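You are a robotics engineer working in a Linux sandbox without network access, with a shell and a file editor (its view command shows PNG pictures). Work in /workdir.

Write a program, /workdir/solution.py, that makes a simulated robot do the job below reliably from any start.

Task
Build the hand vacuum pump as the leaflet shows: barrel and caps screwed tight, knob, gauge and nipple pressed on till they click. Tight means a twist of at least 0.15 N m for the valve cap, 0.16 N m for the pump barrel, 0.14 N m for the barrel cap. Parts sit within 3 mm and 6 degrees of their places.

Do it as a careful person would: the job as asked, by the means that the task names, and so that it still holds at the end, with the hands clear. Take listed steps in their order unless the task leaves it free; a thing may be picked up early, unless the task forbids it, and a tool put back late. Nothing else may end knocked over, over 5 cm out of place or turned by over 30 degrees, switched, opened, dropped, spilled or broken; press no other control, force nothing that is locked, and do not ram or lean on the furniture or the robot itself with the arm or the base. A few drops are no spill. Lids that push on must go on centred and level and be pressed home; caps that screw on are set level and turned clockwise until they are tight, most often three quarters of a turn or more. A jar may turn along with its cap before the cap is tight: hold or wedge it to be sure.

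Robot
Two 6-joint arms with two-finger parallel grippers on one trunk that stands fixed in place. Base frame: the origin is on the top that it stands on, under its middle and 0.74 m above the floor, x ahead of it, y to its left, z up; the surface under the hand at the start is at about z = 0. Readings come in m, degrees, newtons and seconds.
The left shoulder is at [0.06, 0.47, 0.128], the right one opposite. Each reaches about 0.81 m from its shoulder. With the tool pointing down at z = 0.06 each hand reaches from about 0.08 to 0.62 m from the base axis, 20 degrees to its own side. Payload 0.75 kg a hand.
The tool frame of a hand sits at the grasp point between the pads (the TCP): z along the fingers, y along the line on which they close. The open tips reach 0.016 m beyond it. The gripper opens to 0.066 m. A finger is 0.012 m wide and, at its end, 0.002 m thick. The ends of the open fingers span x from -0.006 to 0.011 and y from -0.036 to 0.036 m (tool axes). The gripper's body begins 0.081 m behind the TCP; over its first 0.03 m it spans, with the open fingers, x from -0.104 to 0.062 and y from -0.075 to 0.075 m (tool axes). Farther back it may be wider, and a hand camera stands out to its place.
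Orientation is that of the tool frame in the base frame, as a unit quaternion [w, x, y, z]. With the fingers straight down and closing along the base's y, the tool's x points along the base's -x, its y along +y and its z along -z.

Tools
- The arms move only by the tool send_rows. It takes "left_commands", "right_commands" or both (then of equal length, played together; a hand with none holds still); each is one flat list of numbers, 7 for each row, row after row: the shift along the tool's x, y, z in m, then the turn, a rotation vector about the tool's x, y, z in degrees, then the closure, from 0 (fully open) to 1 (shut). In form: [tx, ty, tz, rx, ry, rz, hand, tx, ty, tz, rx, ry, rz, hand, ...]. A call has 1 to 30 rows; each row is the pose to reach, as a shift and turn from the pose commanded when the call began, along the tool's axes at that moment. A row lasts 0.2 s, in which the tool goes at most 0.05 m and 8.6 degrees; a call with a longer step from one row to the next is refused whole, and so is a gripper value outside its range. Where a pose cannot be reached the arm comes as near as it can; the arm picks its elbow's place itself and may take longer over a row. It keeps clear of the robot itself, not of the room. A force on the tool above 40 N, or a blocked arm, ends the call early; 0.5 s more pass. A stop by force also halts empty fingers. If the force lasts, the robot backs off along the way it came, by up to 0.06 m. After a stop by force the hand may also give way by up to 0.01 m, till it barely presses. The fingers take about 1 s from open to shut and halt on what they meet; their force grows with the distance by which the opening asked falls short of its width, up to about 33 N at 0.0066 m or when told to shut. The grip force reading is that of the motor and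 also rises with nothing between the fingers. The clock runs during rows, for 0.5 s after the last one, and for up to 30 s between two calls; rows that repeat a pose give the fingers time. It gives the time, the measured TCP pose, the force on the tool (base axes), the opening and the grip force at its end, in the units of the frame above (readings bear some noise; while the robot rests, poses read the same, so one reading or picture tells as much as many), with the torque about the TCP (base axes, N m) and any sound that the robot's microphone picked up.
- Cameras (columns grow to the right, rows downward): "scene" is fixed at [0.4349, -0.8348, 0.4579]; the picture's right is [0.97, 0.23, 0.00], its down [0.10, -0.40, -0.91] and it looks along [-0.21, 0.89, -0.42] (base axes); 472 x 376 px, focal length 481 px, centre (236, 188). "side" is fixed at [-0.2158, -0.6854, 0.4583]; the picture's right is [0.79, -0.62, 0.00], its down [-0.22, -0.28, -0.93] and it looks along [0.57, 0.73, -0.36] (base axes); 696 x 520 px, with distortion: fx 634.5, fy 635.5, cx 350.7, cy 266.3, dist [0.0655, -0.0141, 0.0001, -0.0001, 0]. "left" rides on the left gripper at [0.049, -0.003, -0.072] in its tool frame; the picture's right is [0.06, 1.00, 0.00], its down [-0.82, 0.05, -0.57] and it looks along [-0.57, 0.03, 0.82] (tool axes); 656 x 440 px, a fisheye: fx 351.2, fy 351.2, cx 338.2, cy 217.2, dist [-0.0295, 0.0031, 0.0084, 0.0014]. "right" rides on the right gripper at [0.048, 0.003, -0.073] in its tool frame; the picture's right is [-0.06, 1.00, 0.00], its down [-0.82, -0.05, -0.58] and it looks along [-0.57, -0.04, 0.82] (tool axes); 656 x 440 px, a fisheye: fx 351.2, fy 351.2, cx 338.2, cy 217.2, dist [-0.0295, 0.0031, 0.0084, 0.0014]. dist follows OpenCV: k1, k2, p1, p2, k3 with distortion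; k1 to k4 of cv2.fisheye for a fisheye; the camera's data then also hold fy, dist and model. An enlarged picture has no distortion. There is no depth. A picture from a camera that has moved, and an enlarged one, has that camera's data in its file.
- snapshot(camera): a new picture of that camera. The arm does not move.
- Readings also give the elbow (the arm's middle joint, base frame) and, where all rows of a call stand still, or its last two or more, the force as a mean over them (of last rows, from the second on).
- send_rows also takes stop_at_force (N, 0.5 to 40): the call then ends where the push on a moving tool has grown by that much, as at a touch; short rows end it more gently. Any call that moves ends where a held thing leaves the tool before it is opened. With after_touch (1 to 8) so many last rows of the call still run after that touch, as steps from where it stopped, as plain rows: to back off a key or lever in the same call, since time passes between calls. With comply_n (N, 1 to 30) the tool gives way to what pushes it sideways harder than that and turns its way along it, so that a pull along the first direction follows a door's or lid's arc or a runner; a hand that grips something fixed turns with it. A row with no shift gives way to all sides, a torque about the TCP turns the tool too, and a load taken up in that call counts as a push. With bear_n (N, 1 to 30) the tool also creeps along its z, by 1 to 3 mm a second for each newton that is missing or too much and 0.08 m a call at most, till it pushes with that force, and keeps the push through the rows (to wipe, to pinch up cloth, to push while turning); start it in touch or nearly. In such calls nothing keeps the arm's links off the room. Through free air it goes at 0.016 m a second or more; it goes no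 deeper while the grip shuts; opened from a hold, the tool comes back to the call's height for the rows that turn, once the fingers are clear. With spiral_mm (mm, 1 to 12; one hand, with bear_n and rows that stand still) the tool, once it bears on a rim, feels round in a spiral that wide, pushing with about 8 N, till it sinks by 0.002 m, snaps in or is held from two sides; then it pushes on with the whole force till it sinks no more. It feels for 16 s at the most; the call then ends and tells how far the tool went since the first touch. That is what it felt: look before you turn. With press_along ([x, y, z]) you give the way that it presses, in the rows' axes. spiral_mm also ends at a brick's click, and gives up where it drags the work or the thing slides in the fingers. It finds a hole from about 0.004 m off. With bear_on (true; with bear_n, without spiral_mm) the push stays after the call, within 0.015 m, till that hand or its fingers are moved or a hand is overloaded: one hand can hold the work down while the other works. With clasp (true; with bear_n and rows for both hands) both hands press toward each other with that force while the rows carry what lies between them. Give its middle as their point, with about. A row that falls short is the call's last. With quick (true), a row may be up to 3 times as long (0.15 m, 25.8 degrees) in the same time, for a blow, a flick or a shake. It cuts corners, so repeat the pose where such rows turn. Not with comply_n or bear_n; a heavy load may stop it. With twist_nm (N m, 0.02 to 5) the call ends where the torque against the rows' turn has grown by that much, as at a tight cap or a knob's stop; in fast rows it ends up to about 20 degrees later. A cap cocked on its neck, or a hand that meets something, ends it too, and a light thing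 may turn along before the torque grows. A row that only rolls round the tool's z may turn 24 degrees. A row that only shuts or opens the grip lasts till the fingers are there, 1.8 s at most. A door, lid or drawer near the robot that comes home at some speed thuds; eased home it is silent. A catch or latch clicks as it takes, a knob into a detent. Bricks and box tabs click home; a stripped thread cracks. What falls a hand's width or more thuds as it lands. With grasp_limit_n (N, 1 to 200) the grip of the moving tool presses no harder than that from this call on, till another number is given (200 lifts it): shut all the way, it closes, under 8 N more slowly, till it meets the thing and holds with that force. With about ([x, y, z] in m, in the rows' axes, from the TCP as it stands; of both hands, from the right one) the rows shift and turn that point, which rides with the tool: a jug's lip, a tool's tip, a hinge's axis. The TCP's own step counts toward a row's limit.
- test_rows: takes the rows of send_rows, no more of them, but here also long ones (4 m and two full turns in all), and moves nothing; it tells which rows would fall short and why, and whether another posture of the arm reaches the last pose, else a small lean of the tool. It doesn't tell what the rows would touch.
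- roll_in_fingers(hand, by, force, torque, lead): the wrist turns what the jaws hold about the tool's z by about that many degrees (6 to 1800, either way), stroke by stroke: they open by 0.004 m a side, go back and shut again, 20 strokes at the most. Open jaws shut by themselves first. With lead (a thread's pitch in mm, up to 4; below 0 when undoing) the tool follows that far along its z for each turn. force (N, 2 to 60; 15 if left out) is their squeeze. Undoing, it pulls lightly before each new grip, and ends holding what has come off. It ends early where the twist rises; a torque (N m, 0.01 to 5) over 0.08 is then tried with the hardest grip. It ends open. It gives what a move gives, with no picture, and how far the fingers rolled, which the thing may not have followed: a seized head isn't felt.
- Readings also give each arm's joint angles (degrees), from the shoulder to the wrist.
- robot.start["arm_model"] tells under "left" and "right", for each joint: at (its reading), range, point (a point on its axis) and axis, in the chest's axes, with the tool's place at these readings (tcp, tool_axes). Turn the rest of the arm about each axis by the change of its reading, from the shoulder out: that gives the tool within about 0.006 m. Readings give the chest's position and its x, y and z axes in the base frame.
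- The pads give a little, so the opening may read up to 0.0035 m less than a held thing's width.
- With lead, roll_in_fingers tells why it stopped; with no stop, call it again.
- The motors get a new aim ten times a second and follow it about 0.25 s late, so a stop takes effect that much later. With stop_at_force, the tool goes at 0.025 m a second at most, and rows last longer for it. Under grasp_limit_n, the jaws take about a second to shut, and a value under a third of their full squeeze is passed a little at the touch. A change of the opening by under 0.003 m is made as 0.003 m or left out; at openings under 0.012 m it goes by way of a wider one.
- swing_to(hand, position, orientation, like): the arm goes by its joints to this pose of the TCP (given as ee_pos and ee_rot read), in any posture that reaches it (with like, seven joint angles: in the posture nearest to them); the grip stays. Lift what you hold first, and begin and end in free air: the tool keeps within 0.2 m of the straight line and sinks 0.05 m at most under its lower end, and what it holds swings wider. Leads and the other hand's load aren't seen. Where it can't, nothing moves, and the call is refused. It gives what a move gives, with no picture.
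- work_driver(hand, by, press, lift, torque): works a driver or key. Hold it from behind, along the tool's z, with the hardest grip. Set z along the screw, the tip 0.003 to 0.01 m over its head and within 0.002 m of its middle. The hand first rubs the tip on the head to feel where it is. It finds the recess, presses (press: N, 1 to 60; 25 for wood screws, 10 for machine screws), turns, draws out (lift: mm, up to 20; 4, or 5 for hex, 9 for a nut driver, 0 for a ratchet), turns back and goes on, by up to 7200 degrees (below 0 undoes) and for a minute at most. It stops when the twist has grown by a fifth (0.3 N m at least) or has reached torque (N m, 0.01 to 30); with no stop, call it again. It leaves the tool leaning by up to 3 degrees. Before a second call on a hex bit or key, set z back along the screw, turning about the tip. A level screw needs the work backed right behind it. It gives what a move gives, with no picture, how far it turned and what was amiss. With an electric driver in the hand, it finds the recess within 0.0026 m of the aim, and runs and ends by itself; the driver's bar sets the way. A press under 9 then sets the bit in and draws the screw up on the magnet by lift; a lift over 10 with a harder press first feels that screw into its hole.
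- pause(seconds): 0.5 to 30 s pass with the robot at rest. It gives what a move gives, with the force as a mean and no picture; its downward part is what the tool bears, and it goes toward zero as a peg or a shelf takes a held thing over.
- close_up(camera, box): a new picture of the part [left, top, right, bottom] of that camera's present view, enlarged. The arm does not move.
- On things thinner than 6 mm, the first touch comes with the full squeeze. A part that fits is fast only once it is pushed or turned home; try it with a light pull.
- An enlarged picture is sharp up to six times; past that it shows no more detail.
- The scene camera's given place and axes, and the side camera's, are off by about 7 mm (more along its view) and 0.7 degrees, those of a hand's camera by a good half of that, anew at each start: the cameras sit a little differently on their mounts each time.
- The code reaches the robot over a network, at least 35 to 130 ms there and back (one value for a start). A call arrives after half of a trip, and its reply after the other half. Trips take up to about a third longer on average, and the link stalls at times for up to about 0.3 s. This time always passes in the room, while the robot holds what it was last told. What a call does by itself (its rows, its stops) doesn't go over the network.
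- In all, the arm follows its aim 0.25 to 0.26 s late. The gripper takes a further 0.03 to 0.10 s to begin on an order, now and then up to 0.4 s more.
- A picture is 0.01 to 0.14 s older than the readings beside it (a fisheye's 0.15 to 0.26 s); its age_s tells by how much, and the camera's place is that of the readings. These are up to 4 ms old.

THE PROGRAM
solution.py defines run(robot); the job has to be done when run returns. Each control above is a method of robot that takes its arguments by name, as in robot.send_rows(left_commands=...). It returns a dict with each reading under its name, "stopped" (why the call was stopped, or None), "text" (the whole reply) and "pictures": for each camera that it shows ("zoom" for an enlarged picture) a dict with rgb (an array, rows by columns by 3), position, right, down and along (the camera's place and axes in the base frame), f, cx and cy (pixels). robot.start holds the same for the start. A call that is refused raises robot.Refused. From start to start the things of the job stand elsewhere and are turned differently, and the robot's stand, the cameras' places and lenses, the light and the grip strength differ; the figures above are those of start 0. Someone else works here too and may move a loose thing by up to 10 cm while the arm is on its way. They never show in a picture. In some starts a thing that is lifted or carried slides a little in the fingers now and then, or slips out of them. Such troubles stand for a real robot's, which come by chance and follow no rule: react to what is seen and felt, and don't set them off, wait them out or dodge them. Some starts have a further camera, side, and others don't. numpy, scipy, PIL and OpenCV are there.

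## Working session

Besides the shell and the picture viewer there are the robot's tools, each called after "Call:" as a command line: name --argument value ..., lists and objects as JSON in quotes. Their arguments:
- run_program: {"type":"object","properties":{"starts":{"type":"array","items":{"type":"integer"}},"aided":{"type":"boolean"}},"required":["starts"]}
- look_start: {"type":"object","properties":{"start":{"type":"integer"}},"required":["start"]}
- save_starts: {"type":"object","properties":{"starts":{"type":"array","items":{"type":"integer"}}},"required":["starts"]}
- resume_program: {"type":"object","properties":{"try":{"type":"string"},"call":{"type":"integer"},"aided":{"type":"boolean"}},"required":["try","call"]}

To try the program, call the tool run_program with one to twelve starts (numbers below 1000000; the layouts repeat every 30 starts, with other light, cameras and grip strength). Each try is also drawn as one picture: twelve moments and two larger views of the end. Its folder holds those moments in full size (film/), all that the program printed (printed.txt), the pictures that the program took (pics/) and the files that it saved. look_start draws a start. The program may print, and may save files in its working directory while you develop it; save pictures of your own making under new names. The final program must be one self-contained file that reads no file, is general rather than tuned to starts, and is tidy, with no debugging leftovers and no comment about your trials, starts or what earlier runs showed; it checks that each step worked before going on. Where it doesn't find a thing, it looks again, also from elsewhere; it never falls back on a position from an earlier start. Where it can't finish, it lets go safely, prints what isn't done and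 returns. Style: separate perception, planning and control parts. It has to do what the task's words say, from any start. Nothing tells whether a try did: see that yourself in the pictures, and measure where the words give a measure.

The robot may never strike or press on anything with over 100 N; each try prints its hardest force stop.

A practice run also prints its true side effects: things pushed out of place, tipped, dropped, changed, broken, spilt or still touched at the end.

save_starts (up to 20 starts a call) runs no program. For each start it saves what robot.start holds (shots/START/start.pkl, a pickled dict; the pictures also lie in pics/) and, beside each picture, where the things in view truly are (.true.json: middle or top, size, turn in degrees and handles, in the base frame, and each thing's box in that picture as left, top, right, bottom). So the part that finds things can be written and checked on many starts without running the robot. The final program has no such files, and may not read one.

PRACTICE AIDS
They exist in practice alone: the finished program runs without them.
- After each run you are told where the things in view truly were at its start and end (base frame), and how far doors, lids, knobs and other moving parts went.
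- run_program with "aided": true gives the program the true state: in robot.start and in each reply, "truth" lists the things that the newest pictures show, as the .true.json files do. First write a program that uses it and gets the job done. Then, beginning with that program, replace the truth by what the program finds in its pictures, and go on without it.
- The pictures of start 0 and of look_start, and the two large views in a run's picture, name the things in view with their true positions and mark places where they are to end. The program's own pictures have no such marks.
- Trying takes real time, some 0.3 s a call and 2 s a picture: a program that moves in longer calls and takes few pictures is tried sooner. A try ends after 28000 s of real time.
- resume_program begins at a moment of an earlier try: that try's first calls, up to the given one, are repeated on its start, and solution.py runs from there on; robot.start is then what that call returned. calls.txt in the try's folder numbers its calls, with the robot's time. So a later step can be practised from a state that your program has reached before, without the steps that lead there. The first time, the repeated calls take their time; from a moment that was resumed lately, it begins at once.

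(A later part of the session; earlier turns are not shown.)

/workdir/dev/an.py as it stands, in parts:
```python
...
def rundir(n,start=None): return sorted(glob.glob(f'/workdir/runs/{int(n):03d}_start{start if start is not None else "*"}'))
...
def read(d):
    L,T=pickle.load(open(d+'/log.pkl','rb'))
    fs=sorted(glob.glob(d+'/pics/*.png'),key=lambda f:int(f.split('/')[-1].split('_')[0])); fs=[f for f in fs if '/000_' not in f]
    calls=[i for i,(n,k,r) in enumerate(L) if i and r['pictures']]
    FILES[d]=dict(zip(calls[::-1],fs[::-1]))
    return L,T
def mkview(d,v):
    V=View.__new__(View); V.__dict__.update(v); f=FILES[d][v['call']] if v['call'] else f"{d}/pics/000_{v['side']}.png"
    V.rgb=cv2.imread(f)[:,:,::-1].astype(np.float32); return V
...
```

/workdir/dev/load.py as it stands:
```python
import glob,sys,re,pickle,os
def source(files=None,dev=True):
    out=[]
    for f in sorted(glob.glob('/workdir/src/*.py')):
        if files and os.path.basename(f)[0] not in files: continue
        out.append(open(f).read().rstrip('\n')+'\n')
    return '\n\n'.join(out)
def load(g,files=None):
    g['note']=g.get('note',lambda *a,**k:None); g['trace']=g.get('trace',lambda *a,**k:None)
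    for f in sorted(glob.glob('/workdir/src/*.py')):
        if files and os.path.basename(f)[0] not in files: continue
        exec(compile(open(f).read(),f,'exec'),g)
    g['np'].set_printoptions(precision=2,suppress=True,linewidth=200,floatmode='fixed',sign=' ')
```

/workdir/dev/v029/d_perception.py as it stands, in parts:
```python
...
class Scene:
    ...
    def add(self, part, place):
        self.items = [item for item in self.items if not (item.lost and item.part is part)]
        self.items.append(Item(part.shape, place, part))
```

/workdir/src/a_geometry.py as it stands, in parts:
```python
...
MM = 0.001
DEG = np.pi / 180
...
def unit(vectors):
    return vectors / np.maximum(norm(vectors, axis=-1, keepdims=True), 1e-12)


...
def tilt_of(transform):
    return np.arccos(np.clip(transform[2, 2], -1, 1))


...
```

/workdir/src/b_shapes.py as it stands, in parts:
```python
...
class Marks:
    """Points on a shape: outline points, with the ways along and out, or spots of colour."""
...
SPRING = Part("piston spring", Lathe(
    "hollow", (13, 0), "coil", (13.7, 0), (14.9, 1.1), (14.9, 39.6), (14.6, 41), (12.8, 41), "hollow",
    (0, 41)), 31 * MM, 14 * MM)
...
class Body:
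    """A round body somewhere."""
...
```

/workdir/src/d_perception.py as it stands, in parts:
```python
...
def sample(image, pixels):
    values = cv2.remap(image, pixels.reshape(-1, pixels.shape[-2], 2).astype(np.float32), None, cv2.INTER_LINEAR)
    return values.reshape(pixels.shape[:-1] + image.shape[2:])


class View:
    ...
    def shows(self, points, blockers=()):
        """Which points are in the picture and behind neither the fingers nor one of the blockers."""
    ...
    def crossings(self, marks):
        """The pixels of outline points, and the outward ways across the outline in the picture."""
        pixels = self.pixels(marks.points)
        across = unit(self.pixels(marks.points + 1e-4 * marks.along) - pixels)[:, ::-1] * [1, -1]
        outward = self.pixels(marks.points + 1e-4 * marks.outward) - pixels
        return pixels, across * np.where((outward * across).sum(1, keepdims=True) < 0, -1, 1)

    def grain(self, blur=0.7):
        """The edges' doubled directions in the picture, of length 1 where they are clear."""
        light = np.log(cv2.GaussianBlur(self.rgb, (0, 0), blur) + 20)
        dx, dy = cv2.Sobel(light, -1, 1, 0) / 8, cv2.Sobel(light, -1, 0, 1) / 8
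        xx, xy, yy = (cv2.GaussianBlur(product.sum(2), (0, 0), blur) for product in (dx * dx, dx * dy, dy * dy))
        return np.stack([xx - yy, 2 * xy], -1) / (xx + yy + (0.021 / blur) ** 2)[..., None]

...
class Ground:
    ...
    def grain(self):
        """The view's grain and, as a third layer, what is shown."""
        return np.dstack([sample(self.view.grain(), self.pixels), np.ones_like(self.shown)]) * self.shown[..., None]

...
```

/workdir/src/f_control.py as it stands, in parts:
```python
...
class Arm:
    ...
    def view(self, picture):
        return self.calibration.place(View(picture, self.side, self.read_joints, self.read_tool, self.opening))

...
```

```bash
cd /workdir/dev; cat > sp.py <<'E'
from an import *
import re
def res2(view,body):
    outline,spots=(m[view.shows(m.points)] for m in (body.outline(view.eye),body.spots(view.eye)))
    if len(outline)<12 or len(spots)<3: return 0,0
    rad=spots.points-body.middle; spots=Marks(spots.points,unit(np.cross(body.axis,rad)),np.tile(body.axis,(len(spots),1)),spots.colour)
    blur = max(0.7, 0.22 * MM * view.focus[0] / norm(body.middle - view.eye)); g=view.grain(blur); out=[]
    for m in (outline,spots):
        pixels,across=view.crossings(m); x,y=across.T
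        out.append((sample(g,pixels[None])[0]*np.stack([x*x-y*y,2*x*y],1)).sum(1).mean())
    return out
for run,st in [(32,107),(32,121),(34,137),(34,132),(29,77)]:
    d=rundir(run,st)[0]; L,T=read(d); seen=set()
    for kind,i,k in T:
        if kind=='examine' and abs(k['height']-SPRING.shape.height)<1e-6 and max(k['match'])>0.5:
            b=Body(SPRING.shape,k['pose']); t=[t for t in L[i][2].get('truth',[]) or [] if t['name']=='piston spring']
            err=norm(b.middle-t[0]['centre'])/MM if t else 999; key=(tuple((b.middle/0.02).round()),round(max(k['match']),1))
            if key in seen: continue
            seen.add(key); v=mkview(d,k['view'])
            print(st,i,'%.2f'%max(k['match']),'e %.2f tex %.2f'%tuple(res2(v,b)),'err %.0f'%err,'tilt %.0f'%(tilt_of(b.pose)/DEG),t[0]['tilt'] if t else '')
E
python3 sp.py | head -70
```

```text
107 42 0.83 e 0.83 tex 0.89 err 9 tilt 0 0
107 426 0.52 e 0.56 tex 0.63 err 6 tilt 90 90
107 430 0.67 e 0.60 tex 0.37 err 340 tilt 148 90
107 433 0.50 e 0.54 tex -0.00 err 374 tilt 90 90
107 434 0.58 e 0.51 tex 0.05 err 243 tilt 90 90
107 445 0.52 e 0.49 tex 0.00 err 379 tilt 97 90
107 452 0.67 e 0.67 tex -0.01 err 342 tilt 89 90
107 463 0.71 e 0.71 tex -0.04 err 361 tilt 87 90
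107 473 0.58 e 0.45 tex 0.10 err 419 tilt 83 90
107 477 0.56 e 0.56 tex 0.08 err 527 tilt 80 90
107 478 0.53 e 0.53 tex 0.06 err 518 tilt 100 90
107 479 0.59 e 0.59 tex 0.09 err 448 tilt 97 90
107 484 0.70 e 0.70 tex 0.03 err 395 tilt 86 90
107 485 0.71 e 0.71 tex 0.01 err 393 tilt 94 90
107 486 0.58 e 0.43 tex -0.03 err 368 tilt 90 90
107 488 0.53 e 0.53 tex -0.03 err 345 tilt 60 90
107 494 0.57 e 0.53 tex 0.03 err 386 tilt 94 90
107 498 0.53 e 0.47 tex -0.02 err 387 tilt 94 90
107 510 0.53 e 0.53 tex -0.01 err 352 tilt 90 90
107 511 0.60 e 0.54 tex -0.02 err 352 tilt 90 90
107 535 0.55 e 0.55 tex 0.11 err 434 tilt 100 90
121 38 0.90 e 0.89 tex 0.93 err 3 tilt 0 0
121 557 0.86 e 0.79 tex 0.94 err 6 tilt 0 0
121 561 0.84 e 0.78 tex 0.90 err 8 tilt 0 0
121 596 0.64 e 0.61 tex 0.65 err 10 tilt 90 90
121 598 0.54 e 0.54 tex 0.09 err 138 tilt 90 90
121 605 0.79 e 0.77 tex 0.62 err 4 tilt 90 90
121 607 0.53 e 0.53 tex 0.01 err 213 tilt 100 90
121 610 0.51 e 0.42 tex 0.15 err 155 tilt 76 90
121 634 0.60 e 0.53 tex 0.19 err 144 tilt 81 90
121 635 0.55 e 0.44 tex 0.05 err 194 tilt 104 90
121 648 0.73 e 0.71 tex 0.68 err 2 tilt 90 90
137 44 0.85 e 0.81 tex 0.87 err 7 tilt 0 0
137 339 0.82 e 0.82 tex 0.89 err 4 tilt 1 0
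137 343 0.74 e 0.71 tex 0.88 err 7 tilt 0 0
137 353 0.75 e 0.72 tex 0.81 err 8 tilt 0 0
137 357 0.73 e 0.72 tex 0.84 err 8 tilt 1 1
137 367 0.88 e 0.88 tex 0.93 err 2 tilt 0 0
137 529 0.70 e 0.64 tex 0.33 err 433 tilt 32 90
137 533 0.56 e 0.52 tex 0.07 err 329 tilt 90 90
137 534 0.55 e 0.52 tex 0.08 err 328 tilt 90 90
137 535 0.63 e 0.63 tex 0.14 err 301 tilt 90 90
137 536 0.65 e 0.65 tex 0.14 err 301 tilt 90 90
137 542 0.55 e 0.41 tex 0.17 err 284 tilt 90 90
132 34 0.77 e 0.76 tex 0.61 err 8 tilt 0 0
132 374 0.86 e 0.86 tex 0.84 err 10 tilt 20 0
132 376 0.76 e 0.67 tex 0.97 err 48 tilt 20 0
132 378 0.63 e 0.63 tex 0.51 err 21 tilt 60 0
132 380 0.60 e 0.63 tex 0.47 err 152 tilt 135 0
132 388 0.64 e 0.64 tex 0.56 err 7 tilt 20 0
132 402 0.62 e 0.62 tex 0.66 err 10 tilt 1 20
132 403 0.53 e 0.47 tex 0.71 err 14 tilt 1 20
132 417 0.89 e 0.88 tex 0.92 err 3 tilt 0 0
132 431 0.74 e 0.69 tex 0.84 err 5 tilt 0 0
132 435 0.68 e 0.68 tex 0.84 err 5 tilt 0 0
132 446 0.90 e 0.90 tex 0.91 err 3 tilt 0 0
77 46 0.83 e 0.81 tex 0.89 err 9 tilt 0 0
77 357 0.74 e 0.74 tex 0.82 err 5 tilt 0 0
77 371 0.67 e 0.67 tex 0.82 err 8 tilt 0 0
77 375 0.69 e 0.69 tex 0.77 err 6 tilt 1 1
77 386 0.91 e 0.89 tex 0.92 err 2 tilt 0 0
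```

```bash
cd /workdir; ls; ls dev src; wc -l src/*; cat dev/build.py
```

```text
dev
pics
runs
shots
solution.py
src
start0
dev:
a1.py
a2.py
a3.py
an.py
b1.py
b2.py
b3.py
b4.py
b5.py
b6.py
b7.py
b8.py
b9.py
build.py
c1.py
c2.py
cal.py
cal2.py
cal3.py
calviews.pkl
col.py
drop1.py
dz.py
dz2.py
e1.py
e2.py
e3.py
e4.py
ed.py
exp_base.py
foot_views.pkl
footg.pkl
fs.py
h1.py
harness.py
ih.py
img
j1.py
j2.py
j3.py
j4.py
j5.py
j6.py
k1.py
k2.py
k3.py
kin.py
kin_data.pkl
last.sh
lg.py
load.py
match0.pkl
match1.pkl
montage.py
mv.py
o0.txt
o1.txt
p0.py
p1.py
p2.py
parts_rec.pkl
plot.py
r1.py
r2.py
res.py
rp.py
s1.py
samples.pkl
scan0.pkl
scan1.pkl
slip.py
sp.py
sum.sh
t1.py
t2.py
t3.py
t4.py
t5.py
t6.py
t7.py
truth.py
tt.py
undef.py
v029
vis0.py
w1.py
x1.py
x2.py
x3.py
x4.py
x5.py
x6.py
x7.py
x8.py
x_base.py
x_model10.py
y1.py
y2.py
z1.py
z2.py
z3.py
z4.py
z5.py
z6.py
z7.py

src:
a_geometry.py
b_shapes.py
c_robot.py
d_perception.py
e_planning.py
f_control.py
g_job.py
   124 src/a_geometry.py
   349 src/b_shapes.py
   121 src/c_robot.py
   461 src/d_perception.py
   312 src/e_planning.py
   219 src/f_control.py
   462 src/g_job.py
  2048 total
import sys; sys.path.insert(0,'/workdir/dev')
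import load,re
s=load.source()
if 'final' in sys.argv:
    s='\n'.join(l for l in s.split('\n') if not l.endswith('#DEV'))
else:
    s+=open('/workdir/dev/harness.py').read()
    for a in sys.argv[1:]: s+='\n'+open(a).read()
compile(s,'solution.py','exec')
open('/workdir/solution.py','w').write(s); print(len(s.split('\n')),'lines')
```

```bash
cd /workdir; cat src/a_geometry.py src/b_shapes.py
```

```text
"""Builds the hand vacuum pump of the leaflet with two arms and their hand cameras.

Perception fits the outlines of the known parts to the pictures and calibrates both arms on the
pump's foot.  Planning chooses arms, grasps and collision-free routes.  Control moves the soft,
rubbing joints precisely.  The job at the end of the file ties these together, step by step.
Lengths are in metres and angles in radians unless a name or comment says otherwise.
"""
import collections
import functools
import itertools
from dataclasses import dataclass, replace

import cv2
import numpy as np
from numpy.linalg import inv, norm
from scipy.spatial.transform import Rotation

MM = 0.001
DEG = np.pi / 180
UP = np.array([0.0, 0.0, 1.0])
SIDES = ("left", "right")


class Trouble(Exception):
    """Something could not be done in the way it was tried."""


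class Surprise(Trouble):
    """Something has moved or slipped."""


# ======================================================================================
# Geometry
# ======================================================================================

def rotation(vector):
    return Rotation.from_rotvec(vector).as_matrix()


def rotation_vector(matrix):
    return Rotation.from_matrix(matrix).as_rotvec()


def pose(position=(0, 0, 0), axes=np.eye(3)):
    result = np.eye(4)
    result[:3, :3], result[:3, 3] = axes, position
    return result


def motion(six):
    """The pose of a shift and a rotation vector."""
    return pose(six[:3], rotation(six[3:]))


def motion_vector(transform):
    return np.r_[transform[:3, 3], rotation_vector(transform[:3, :3])]


def raised(transform, height):
    return pose(UP * height) @ transform


def distance(first, second):
    return norm((first - second)[:3, 3])


def between(first, last, share):
    return first @ motion(motion_vector(inv(first) @ last) * share)


def apply(transform, points):
    return np.asarray(points) @ transform[:3, :3].T + transform[:3, 3]


def adjoint(transform):
    """Carries small motions from the transform's own frame into its parent frame."""
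    axes, position = transform[:3, :3], transform[:3, 3]
    return np.block([[axes, np.cross(position, axes.T).T], [np.zeros((3, 3)), axes]])


def orthonormal(matrix):
    left, _, right = np.linalg.svd(matrix)
    return left @ right


def unit(vectors):
    return vectors / np.maximum(norm(vectors, axis=-1, keepdims=True), 1e-12)


def heading(angle):
    return np.stack([np.cos(angle), np.sin(angle), np.zeros_like(angle)], -1)


def wrapped(angle):
    return (angle + np.pi) % (2 * np.pi) - np.pi


def tilt_of(transform):
    return np.arccos(np.clip(transform[2, 2], -1, 1))


def azimuth_of(transform):
    """The way to whose left the y axis points."""
    return np.arctan2(-transform[0, 1], transform[1, 1])


def leaning(azimuth, tilt):
    """Axes whose z leans by the tilt toward the azimuth, and whose y is level."""
    return Rotation.from_euler("ZY", np.stack(np.broadcast_arrays(azimuth, tilt), -1)).as_matrix()


def ramp(values, zero, one):
    return np.clip((values - zero) / (one - zero), 0, 1)


def clearance(points, pillars):
    """For each set of points, its least distance from upright cylinders, given as x, y, radius and top."""
    least = np.full(len(points), np.inf)
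    for x, y, radius, top in pillars:
        beside = np.maximum(0, np.hypot(points[..., 0] - x, points[..., 1] - y) - radius)
        least = np.minimum(least, np.hypot(beside, np.maximum(0, points[..., 2] - top)).min(1))
    return least


# ======================================================================================
# The pump: shapes of its parts and the leaflet's steps
# ======================================================================================

@dataclass
class Marks:
    """Points on a shape: outline points, with the ways along and out, or spots of colour."""
    points: np.ndarray
    along: np.ndarray
    outward: np.ndarray
    colour: np.ndarray

    @classmethod
    def of(cls, points, along, outward, colour):
        points, along, outward = np.broadcast_arrays(points, along, outward)
        return cls(points, along, outward, np.broadcast_to(colour, len(points)))

    @classmethod
    def join(cls, many):
        return cls(*map(np.concatenate, zip(*(vars(marks).values() for marks in many))))

    def __len__(self):
        return len(self.points)

    def __getitem__(self, chosen):
        return Marks(*(array[chosen] for array in vars(self).values()))

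    def moved(self, transform):
        turn = transform[:3, :3].T
        return Marks(apply(transform, self.points), self.along @ turn, self.outward @ turn, self.colour)

    def thinned(self, count):
        return self[np.linspace(0, len(self) - 1, min(count, len(self))).astype(int)]


def spokes(radius, spacing=1.2 * MM):
    count = max(16, int(2 * np.pi * radius / spacing))
    return heading(np.linspace(0, 2 * np.pi, count, endpoint=False))


def circle(centre, radius, colour):
    out = spokes(radius)
    return Marks.of(centre + out * radius, np.cross(UP, out), out, colour)


def line(start, end, outward, colour, spacing=1.2 * MM):
    count = max(1, int(norm(end - start) / spacing))
    shares = (np.arange(count)[:, None] + 0.5) / count
    return Marks.of(start + shares * (end - start), unit(end - start), outward, colour)


class Lathe:
    """A round body.  Its profile runs in mm from the bottom's middle, out and up, to the top's
    middle, as (radius, height); a colour named among the corners holds from there on."""

    def __init__(self, *profile):
        corners, self.colours, colour = [(0, 0)], [], None
        for entry in profile:
            if isinstance(entry, str):
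                colour = entry
            else:
                corners.append(entry)
                self.colours.append(colour)
        self.radii, self.heights = np.array(corners, float).T * MM
        self.normals = unit(np.stack([np.diff(self.heights), -np.diff(self.radii)], 1))
        self.radius, self.height = self.radii.max(), self.heights.max()

    def resting(self, point, azimuth=0.0, tilt=0.0):
        """Its pose when it leans toward the azimuth, with its middle over the point and its lowest rim as high."""
        axes, lowest = leaning(azimuth, tilt), (self.heights * np.cos(tilt) - self.radii * abs(np.sin(tilt))).min()
        return pose(point - axes[:, 2] * [1, 1, 0] * self.height / 2 - UP * lowest, axes)

    def hides(self, points, eye):
        """Which of the points lie behind this body, as seen from the eye."""
        skin = 0.2 * MM
        walls = np.diff(self.heights) > 1e-6
        low, high = self.heights[:-1][walls], self.heights[1:][walls]
        slope = np.diff(self.radii)[walls] / (high - low)
        ray = eye - points
        rise = np.where(abs(ray[:, 2:]) < 1e-9, 1e-9, ray[:, 2:])
        enter, leave = np.sort([(low + skin - points[:, 2:]) / rise,
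                                (high - skin - points[:, 2:]) / rise], axis=0).clip(0, 1)
        radius, growth = self.radii[:-1][walls] - skin + slope * (points[:, 2:] - low), slope * rise
        a = (ray[:, :2] ** 2).sum(1, keepdims=True) - growth ** 2
        b = (points[:, :2] * ray[:, :2]).sum(1, keepdims=True) - radius * growth
        c = (points[:, :2] ** 2).sum(1, keepdims=True) - radius ** 2
        deepest = np.clip(-b / np.where(abs(a) < 1e-12, 1e-12, a), enter, leave)
        inside = np.min([a * t * t + 2 * b * t + c for t in (enter, leave, deepest)], axis=0) < 0
        return (inside & (leave > enter)).any(1)

    def faces(self, band, out, points, eye):
        """How squarely a band of the profile faces the eye at these points."""
        return (unit(eye - points) * (out * self.normals[band, 0] + UP * self.normals[band, 1])).sum(1)

    def outline(self, eye):
        """The silhouette and the borders between colours that the eye sees."""
        found = []
        for band in range(1, len(self.normals)):
            radius, height = self.radii[band], self.heights[band]
            before, after = self.normals[band - 1], self.normals[band]
            ring = circle(UP * height, radius, self.colours[band])
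            out = ring.outward
            sees_before, sees_after = (self.faces(k, out, ring.points, eye) > 0 for k in (band - 1, band))
            if before[0] * after[1] > before[1] * after[0]:
                mean = before + after
                found.append(Marks(ring.points, ring.along, out * mean[0] + UP * mean[1],
                                   np.where(sees_after, self.colours[band], self.colours[band - 1])
                                   )[sees_before != sees_after])
            if self.colours[band] != self.colours[band - 1]:
                found.append(Marks.of(ring.points, ring.along, UP * before[0] - out * before[1],
                                      self.colours[band - 1])[sees_before & sees_after])
            if after[0] > 1e-3:
                grazing = (radius - after[1] * (eye[2] - height) / after[0]) / max(norm(eye[:2]), 1e-9)
                for side in (1, -1) if abs(grazing) < 1 else ():
                    out = heading(np.arctan2(eye[1], eye[0]) + side * np.arccos(grazing))
                    found.append(line(out * radius + UP * height,
                                      out * self.radii[band + 1] + UP * self.heights[band + 1],
                                      out * after[0] + UP * after[1], self.colours[band]))
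        marks = Marks.join(found)
        return marks[~self.hides(marks.points, eye)]

    def spots(self, eye):
        """Spots spread over the surface that the eye sees well."""
        found = []
        for band, colour in enumerate(self.colours):
            ends = np.stack([self.radii, self.heights], 1)[band:band + 2]
            count = round(norm(ends[1] - ends[0]) / (2.5 * MM))
            for share in (np.arange(count) + 0.5) / max(count, 1) if colour != "hollow" else ():
                radius, height = ends[0] + share * (ends[1] - ends[0])
                out = spokes(radius, 2.5 * MM)
                points = out * radius + UP * height
                found.append(Marks.of(points, out, out, colour)[self.faces(band, out, points, eye) > 0.45])
        marks = Marks.join(found)
        return marks[~self.hides(marks.points, eye)]


@dataclass(frozen=True, eq=False)
class Part:
    name: str
    shape: Lathe
    grip_width: float
    grip_height: float          # of the fingertips over the part's bottom
    lying: float = 90 * DEG     # its tilt when it has fallen over

    @property
    def waists(self):
        """How far from its bottom it may be gripped when it has fallen over, the best place first."""
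        best = min(self.grip_height + 11 * MM, 0.65 * self.shape.height)
        return (best, best + 15 * MM, best - 25 * MM) if self.grip_height > 45 * MM else (best,)

    @property
    def opening(self):
        """How wide the fingers open to pass over it."""
        return min(2 * self.shape.radius, self.grip_width + 6 * MM) + 16 * MM

    @property
    def top(self):
        """The part as shut fingers on its top take it."""
        return replace(self, grip_width=0.0, grip_height=self.shape.height)

    @property
    def ends(self):
        """The part as the fingers take it by its ends when it has fallen over."""
        length, radius = self.shape.height, self.shape.radius
        span = length * np.sin(self.lying) / 2 + radius * abs(np.cos(self.lying))
        shape = Lathe("steel", *np.array([(span, 0), (span, 2 * radius), (0, 2 * radius)]) / MM)
        return Part(self.name, shape, length, max(3.5 * MM, radius - 9 * MM))


def valve(name, colour):
    return Part(name, Lathe(colour, (6, 0), (7.53, 2.1), (7.53, 12), "black", (7.53, 14.3), colour,
                            (7.53, 24.2), (6, 26.3), (0, 26.3)), 15 * MM, 17.5 * MM)


INLET_VALVE = valve("inlet valve", "red")
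OUTLET_VALVE = valve("outlet valve", "blue")
VALVE_CAP = Part("valve cap", Lathe(
    "hollow", (12.5, 0), "brass", (15.98, 0), (15.98, 23.5), (15.64, 23.6), (15.64, 26.75), (13, 28.6), (7, 29.1),
    (0, 29.4)), 32 * MM, 13 * MM)
FILTER = Part("air filter", Lathe(
    "cream", (9.7, 0), (11.8, 1.65), (11.8, 22.1), (9, 26.2), (0, 26.2)), 23.6 * MM, 13 * MM)
SPRING = Part("piston spring", Lathe(
    "hollow", (13, 0), "coil", (13.7, 0), (14.9, 1.1), (14.9, 39.6), (14.6, 41), (12.8, 41), "hollow",
    (0, 41)), 31 * MM, 14 * MM)
BARREL = Part("pump barrel", Lathe(
    "hollow", (17.5, 0), "black", (23.45, 0), (23.45, 16.4), (21.2, 16.4), "steel", (21.2, 89.1),
    (19, 90.3), (16.86, 90.3), "hollow", (0, 90.3)), 42.4 * MM, 50 * MM, 92 * DEG)
PISTON = Part("piston", Lathe(
    "black", (16.1, 0), (16.62, 2.3), (16.62, 5.9), "orange", (16.62, 9.3), "black", (16.62, 14.1),
    (6, 14.1), "steel", (6, 59.8), (4.5, 59.8), (4.5, 71.7), (3.3, 73.4), (0, 73.4)), 12 * MM, 39 * MM, 102 * DEG)
BARREL_CAP = Part("barrel cap", Lathe(
    "hollow", (22, 0), "black", (26, 0), (26.26, 18.95), (25.45, 19.8), (8.25, 19.8), "hollow",
    (0, 19.8)), 52.4 * MM, 6 * MM)
KNOB = Part("pump knob", Lathe(
    "hollow", (4.8, 0), "red", (11.5, 0), (12.05, 0.55), (12.05, 13.7), (20.08, 17.9), (20.08, 28.15),
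    (13, 34.2), (0, 34.2)), 40 * MM, 10 * MM, 66 * DEG)
NIPPLE = Part("hose nipple", Lathe(
    "hollow", (4.3, 0), "orange", (11.04, 0), (11.04, 17.8), (4.15, 21.7), (4.15, 31), (3.2, 34.8),
    (0, 34.8)), 22 * MM, 6.5 * MM)
GAUGE = Part("vacuum gauge", Lathe(
    "hollow", (4.3, 0), "brass", (10.35, 0), (11.06, 0.7), (11.06, 15.5), "steel", (18.7, 15.5), (19.97, 15.9),
    (19.97, 27.6), (18.3, 29.7), "white", (0, 29.7)), 40 * MM, 9 * MM, 61 * DEG)

TRAY_FLOOR, TRAY_RIM = 4 * MM, 11 * MM
PLATE = np.array([98.0, 58.8, 18.0]) * MM       # half length, half width and height
IN_PORT, OUT_PORT, MIDDLE, NIPPLE_SPIGOT, GAUGE_SPIGOT = np.array(
    [(-68.1, 23, 0), (68.1, 23, 0), (0, 19, 0), (-38.85, -36.92, 0), (38.85, -36.92, 0)]) * MM


@dataclass(frozen=True, eq=False)
class Step:
    """Heights are those of the part's bottom over the table, on the axis of its site."""
    part: Part
    site: np.ndarray
    fastening: str              # "set", "push", "screw" or "click"
    clear: float                # over the highest thing at the site
    rim: float                  # where it catches if it is off centre
    rest: float                 # where it rests before it is fastened
    home: float

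    @property
    def entered(self):
        """Lower than this, the part is past the rim."""
        return self.rim - min(6 * MM, (self.rim - self.rest) / 2)


def step(part, site, fastening, *heights):
    return Step(part, site, fastening, *np.array(heights) * MM)


STEPS = (
    step(INLET_VALVE, IN_PORT, "set", 31.5, 31.5, 18, 18),
    step(OUTLET_VALVE, OUT_PORT, "set", 31.5, 31.5, 18, 18),
    step(VALVE_CAP, IN_PORT, "screw", 43.6, 31.3, 24, 20),
    step(VALVE_CAP, OUT_PORT, "screw", 43.6, 31.3, 24, 20),
    step(FILTER, MIDDLE, "push", 33.7, 33.7, 24.5, 18),
    step(SPRING, MIDDLE, "set", 44.5, 44.5, 34, 34),
    step(BARREL, MIDDLE, "screw", 76, 33.6, 24, 18),
    step(PISTON, MIDDLE, "push", 108.2, 108.2, 76, 76),
    step(BARREL_CAP, MIDDLE, "screw", 149.3, 107, 102.3, 96),
    step(KNOB, MIDDLE, "click", 149.3, 149.3, 138.5, 136),
    step(NIPPLE, NIPPLE_SPIGOT, "click", 37.5, 37.5, 25, 24),
    step(GAUGE, GAUGE_SPIGOT, "click", 37.5, 37.5, 25, 24),
)


@dataclass(eq=False)
class Body:
    """A round body somewhere."""
    shape: Lathe
    pose: np.ndarray

    def outline(self, eye):
        return self.shape.outline(apply(inv(self.pose), eye)).moved(self.pose)

    def spots(self, eye):
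        return self.shape.spots(apply(inv(self.pose), eye)).moved(self.pose)

    def hides(self, points, eye):
        back = inv(self.pose)
        return self.shape.hides(apply(back, points), apply(back, eye))

    def hull(self):
        """Points on the rims of the cylinder around it."""
        rim = spokes(self.shape.radius, 10 * MM) * self.shape.radius
        return apply(self.pose, np.vstack([rim, rim + UP * self.shape.height]))

    @property
    def middle(self):
        return apply(self.pose, UP * self.shape.height / 2)

    @property
    def axis(self):
        return self.pose[:3, 2]

    @property
    def azimuth(self):
        """The way toward which it leans."""
        return np.arctan2(self.axis[1], self.axis[0])

    @property
    def upright(self):
        return tilt_of(self.pose) < 6 * DEG

    @property
    def lowest(self):
        return self.pose[2, 3] - self.shape.resting(np.zeros(3), tilt=tilt_of(self.pose))[2, 3]

    def turned_to(self, axis):
        """The same body at the same place, with this axis; one that is nearly plumb is taken as plumb."""
        tilt = np.arccos(np.clip(axis[2], -1, 1))
        plumb = np.sin(tilt) < np.sin(16 * DEG)
        axes = leaning(0, np.pi * (axis[2] < 0)) if plumb else leaning(np.arctan2(axis[1], axis[0]), tilt)
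        return replace(self, pose=pose(self.middle - axes[:, 2] * self.shape.height / 2, axes))

    @property
    def pillar(self):
        """The upright cylinder around it, as x, y, radius and top."""
        hull = self.hull()
        return *self.middle[:2], norm((hull - self.middle)[:, :2], axis=1).max(), hull[:, 2].max()


def boss(site, radius, height, bore):
    return Body(Lathe("brass", (radius, 0), (radius, height - 0.9), (radius - 0.9, height), (bore, height),
                      "hollow", (0, height)), pose(site + UP * PLATE[2]))


class Foot:
    """The green plate with its brass bosses, and the parts that stand firmly on it."""
    RING, NUT, NUT_HEIGHT, FILLET = 21 * MM, 7.7 * MM, 6.25 * MM, 5 * MM
    RINGS = ((IN_PORT, "red"), (OUT_PORT, "blue"))
    SPREAD = np.array(list(itertools.product((-1, -0.5, 0, 0.5, 1), (-1, 0, 1), [1]))) * PLATE

    def __init__(self):
        spigot = Lathe("brass", (4, 0), (4, 10.25), (2.8, 11.45), (0, 11.45))
        self.bodies = [boss(IN_PORT, 11.46, 13.5, 8.9), boss(OUT_PORT, 11.46, 13.5, 8.9),
                       boss(MIDDLE, 16.42, 15.65, 13.24),
                       *(Body(spigot, pose(site + UP * (PLATE[2] + self.NUT_HEIGHT)))
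                         for site in (NIPPLE_SPIGOT, GAUGE_SPIGOT))]
        self.loose_bodies = []

    def plate_outline(self, eye):
        """The rounded top edges that the eye looks over; the sides that face it fade into their shadows."""
        for out in heading(np.arange(4) * np.pi / 2):
            along = np.cross(UP, out)
            reach, length = abs(out) @ PLATE, abs(along) @ PLATE - 6 * MM
            axis = out * (reach - self.FILLET) + UP * (PLATE[2] - self.FILLET)
            sight = np.array([(eye - axis) @ out, (eye - axis) @ UP])
            angle = np.arctan2(sight[1], sight[0]) - np.arccos(min(1, self.FILLET / norm(sight)))
            normal = out * np.cos(angle) + UP * np.sin(angle)
            middle = axis + normal * self.FILLET
            if angle > 0:
                yield line(middle - along * length, middle + along * length, normal, "green", 2 * MM)

    def nut_outline(self, site, eye):
        for out in heading(np.arange(6) * np.pi / 3):
            middle, half = site + out * self.NUT + UP * PLATE[2], np.cross(UP, out) * self.NUT * 0.46
            if (eye - middle) @ out < 0:
                middle = middle + UP * self.NUT_HEIGHT
            yield line(middle - half, middle + half, out, "brass")

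    def hides(self, points, eye):
        return np.any([body.hides(points, eye) for body in self.bodies + self.loose_bodies], axis=0)

    def outline(self, eye):
        marks = Marks.join([*self.plate_outline(eye), *self.nut_outline(NIPPLE_SPIGOT, eye),
                            *self.nut_outline(GAUGE_SPIGOT, eye), *(body.outline(eye) for body in self.bodies),
                            *(circle(site + UP * PLATE[2], self.RING, colour) for site, colour in self.RINGS)])
        return marks[~self.hides(marks.points, eye)]
```

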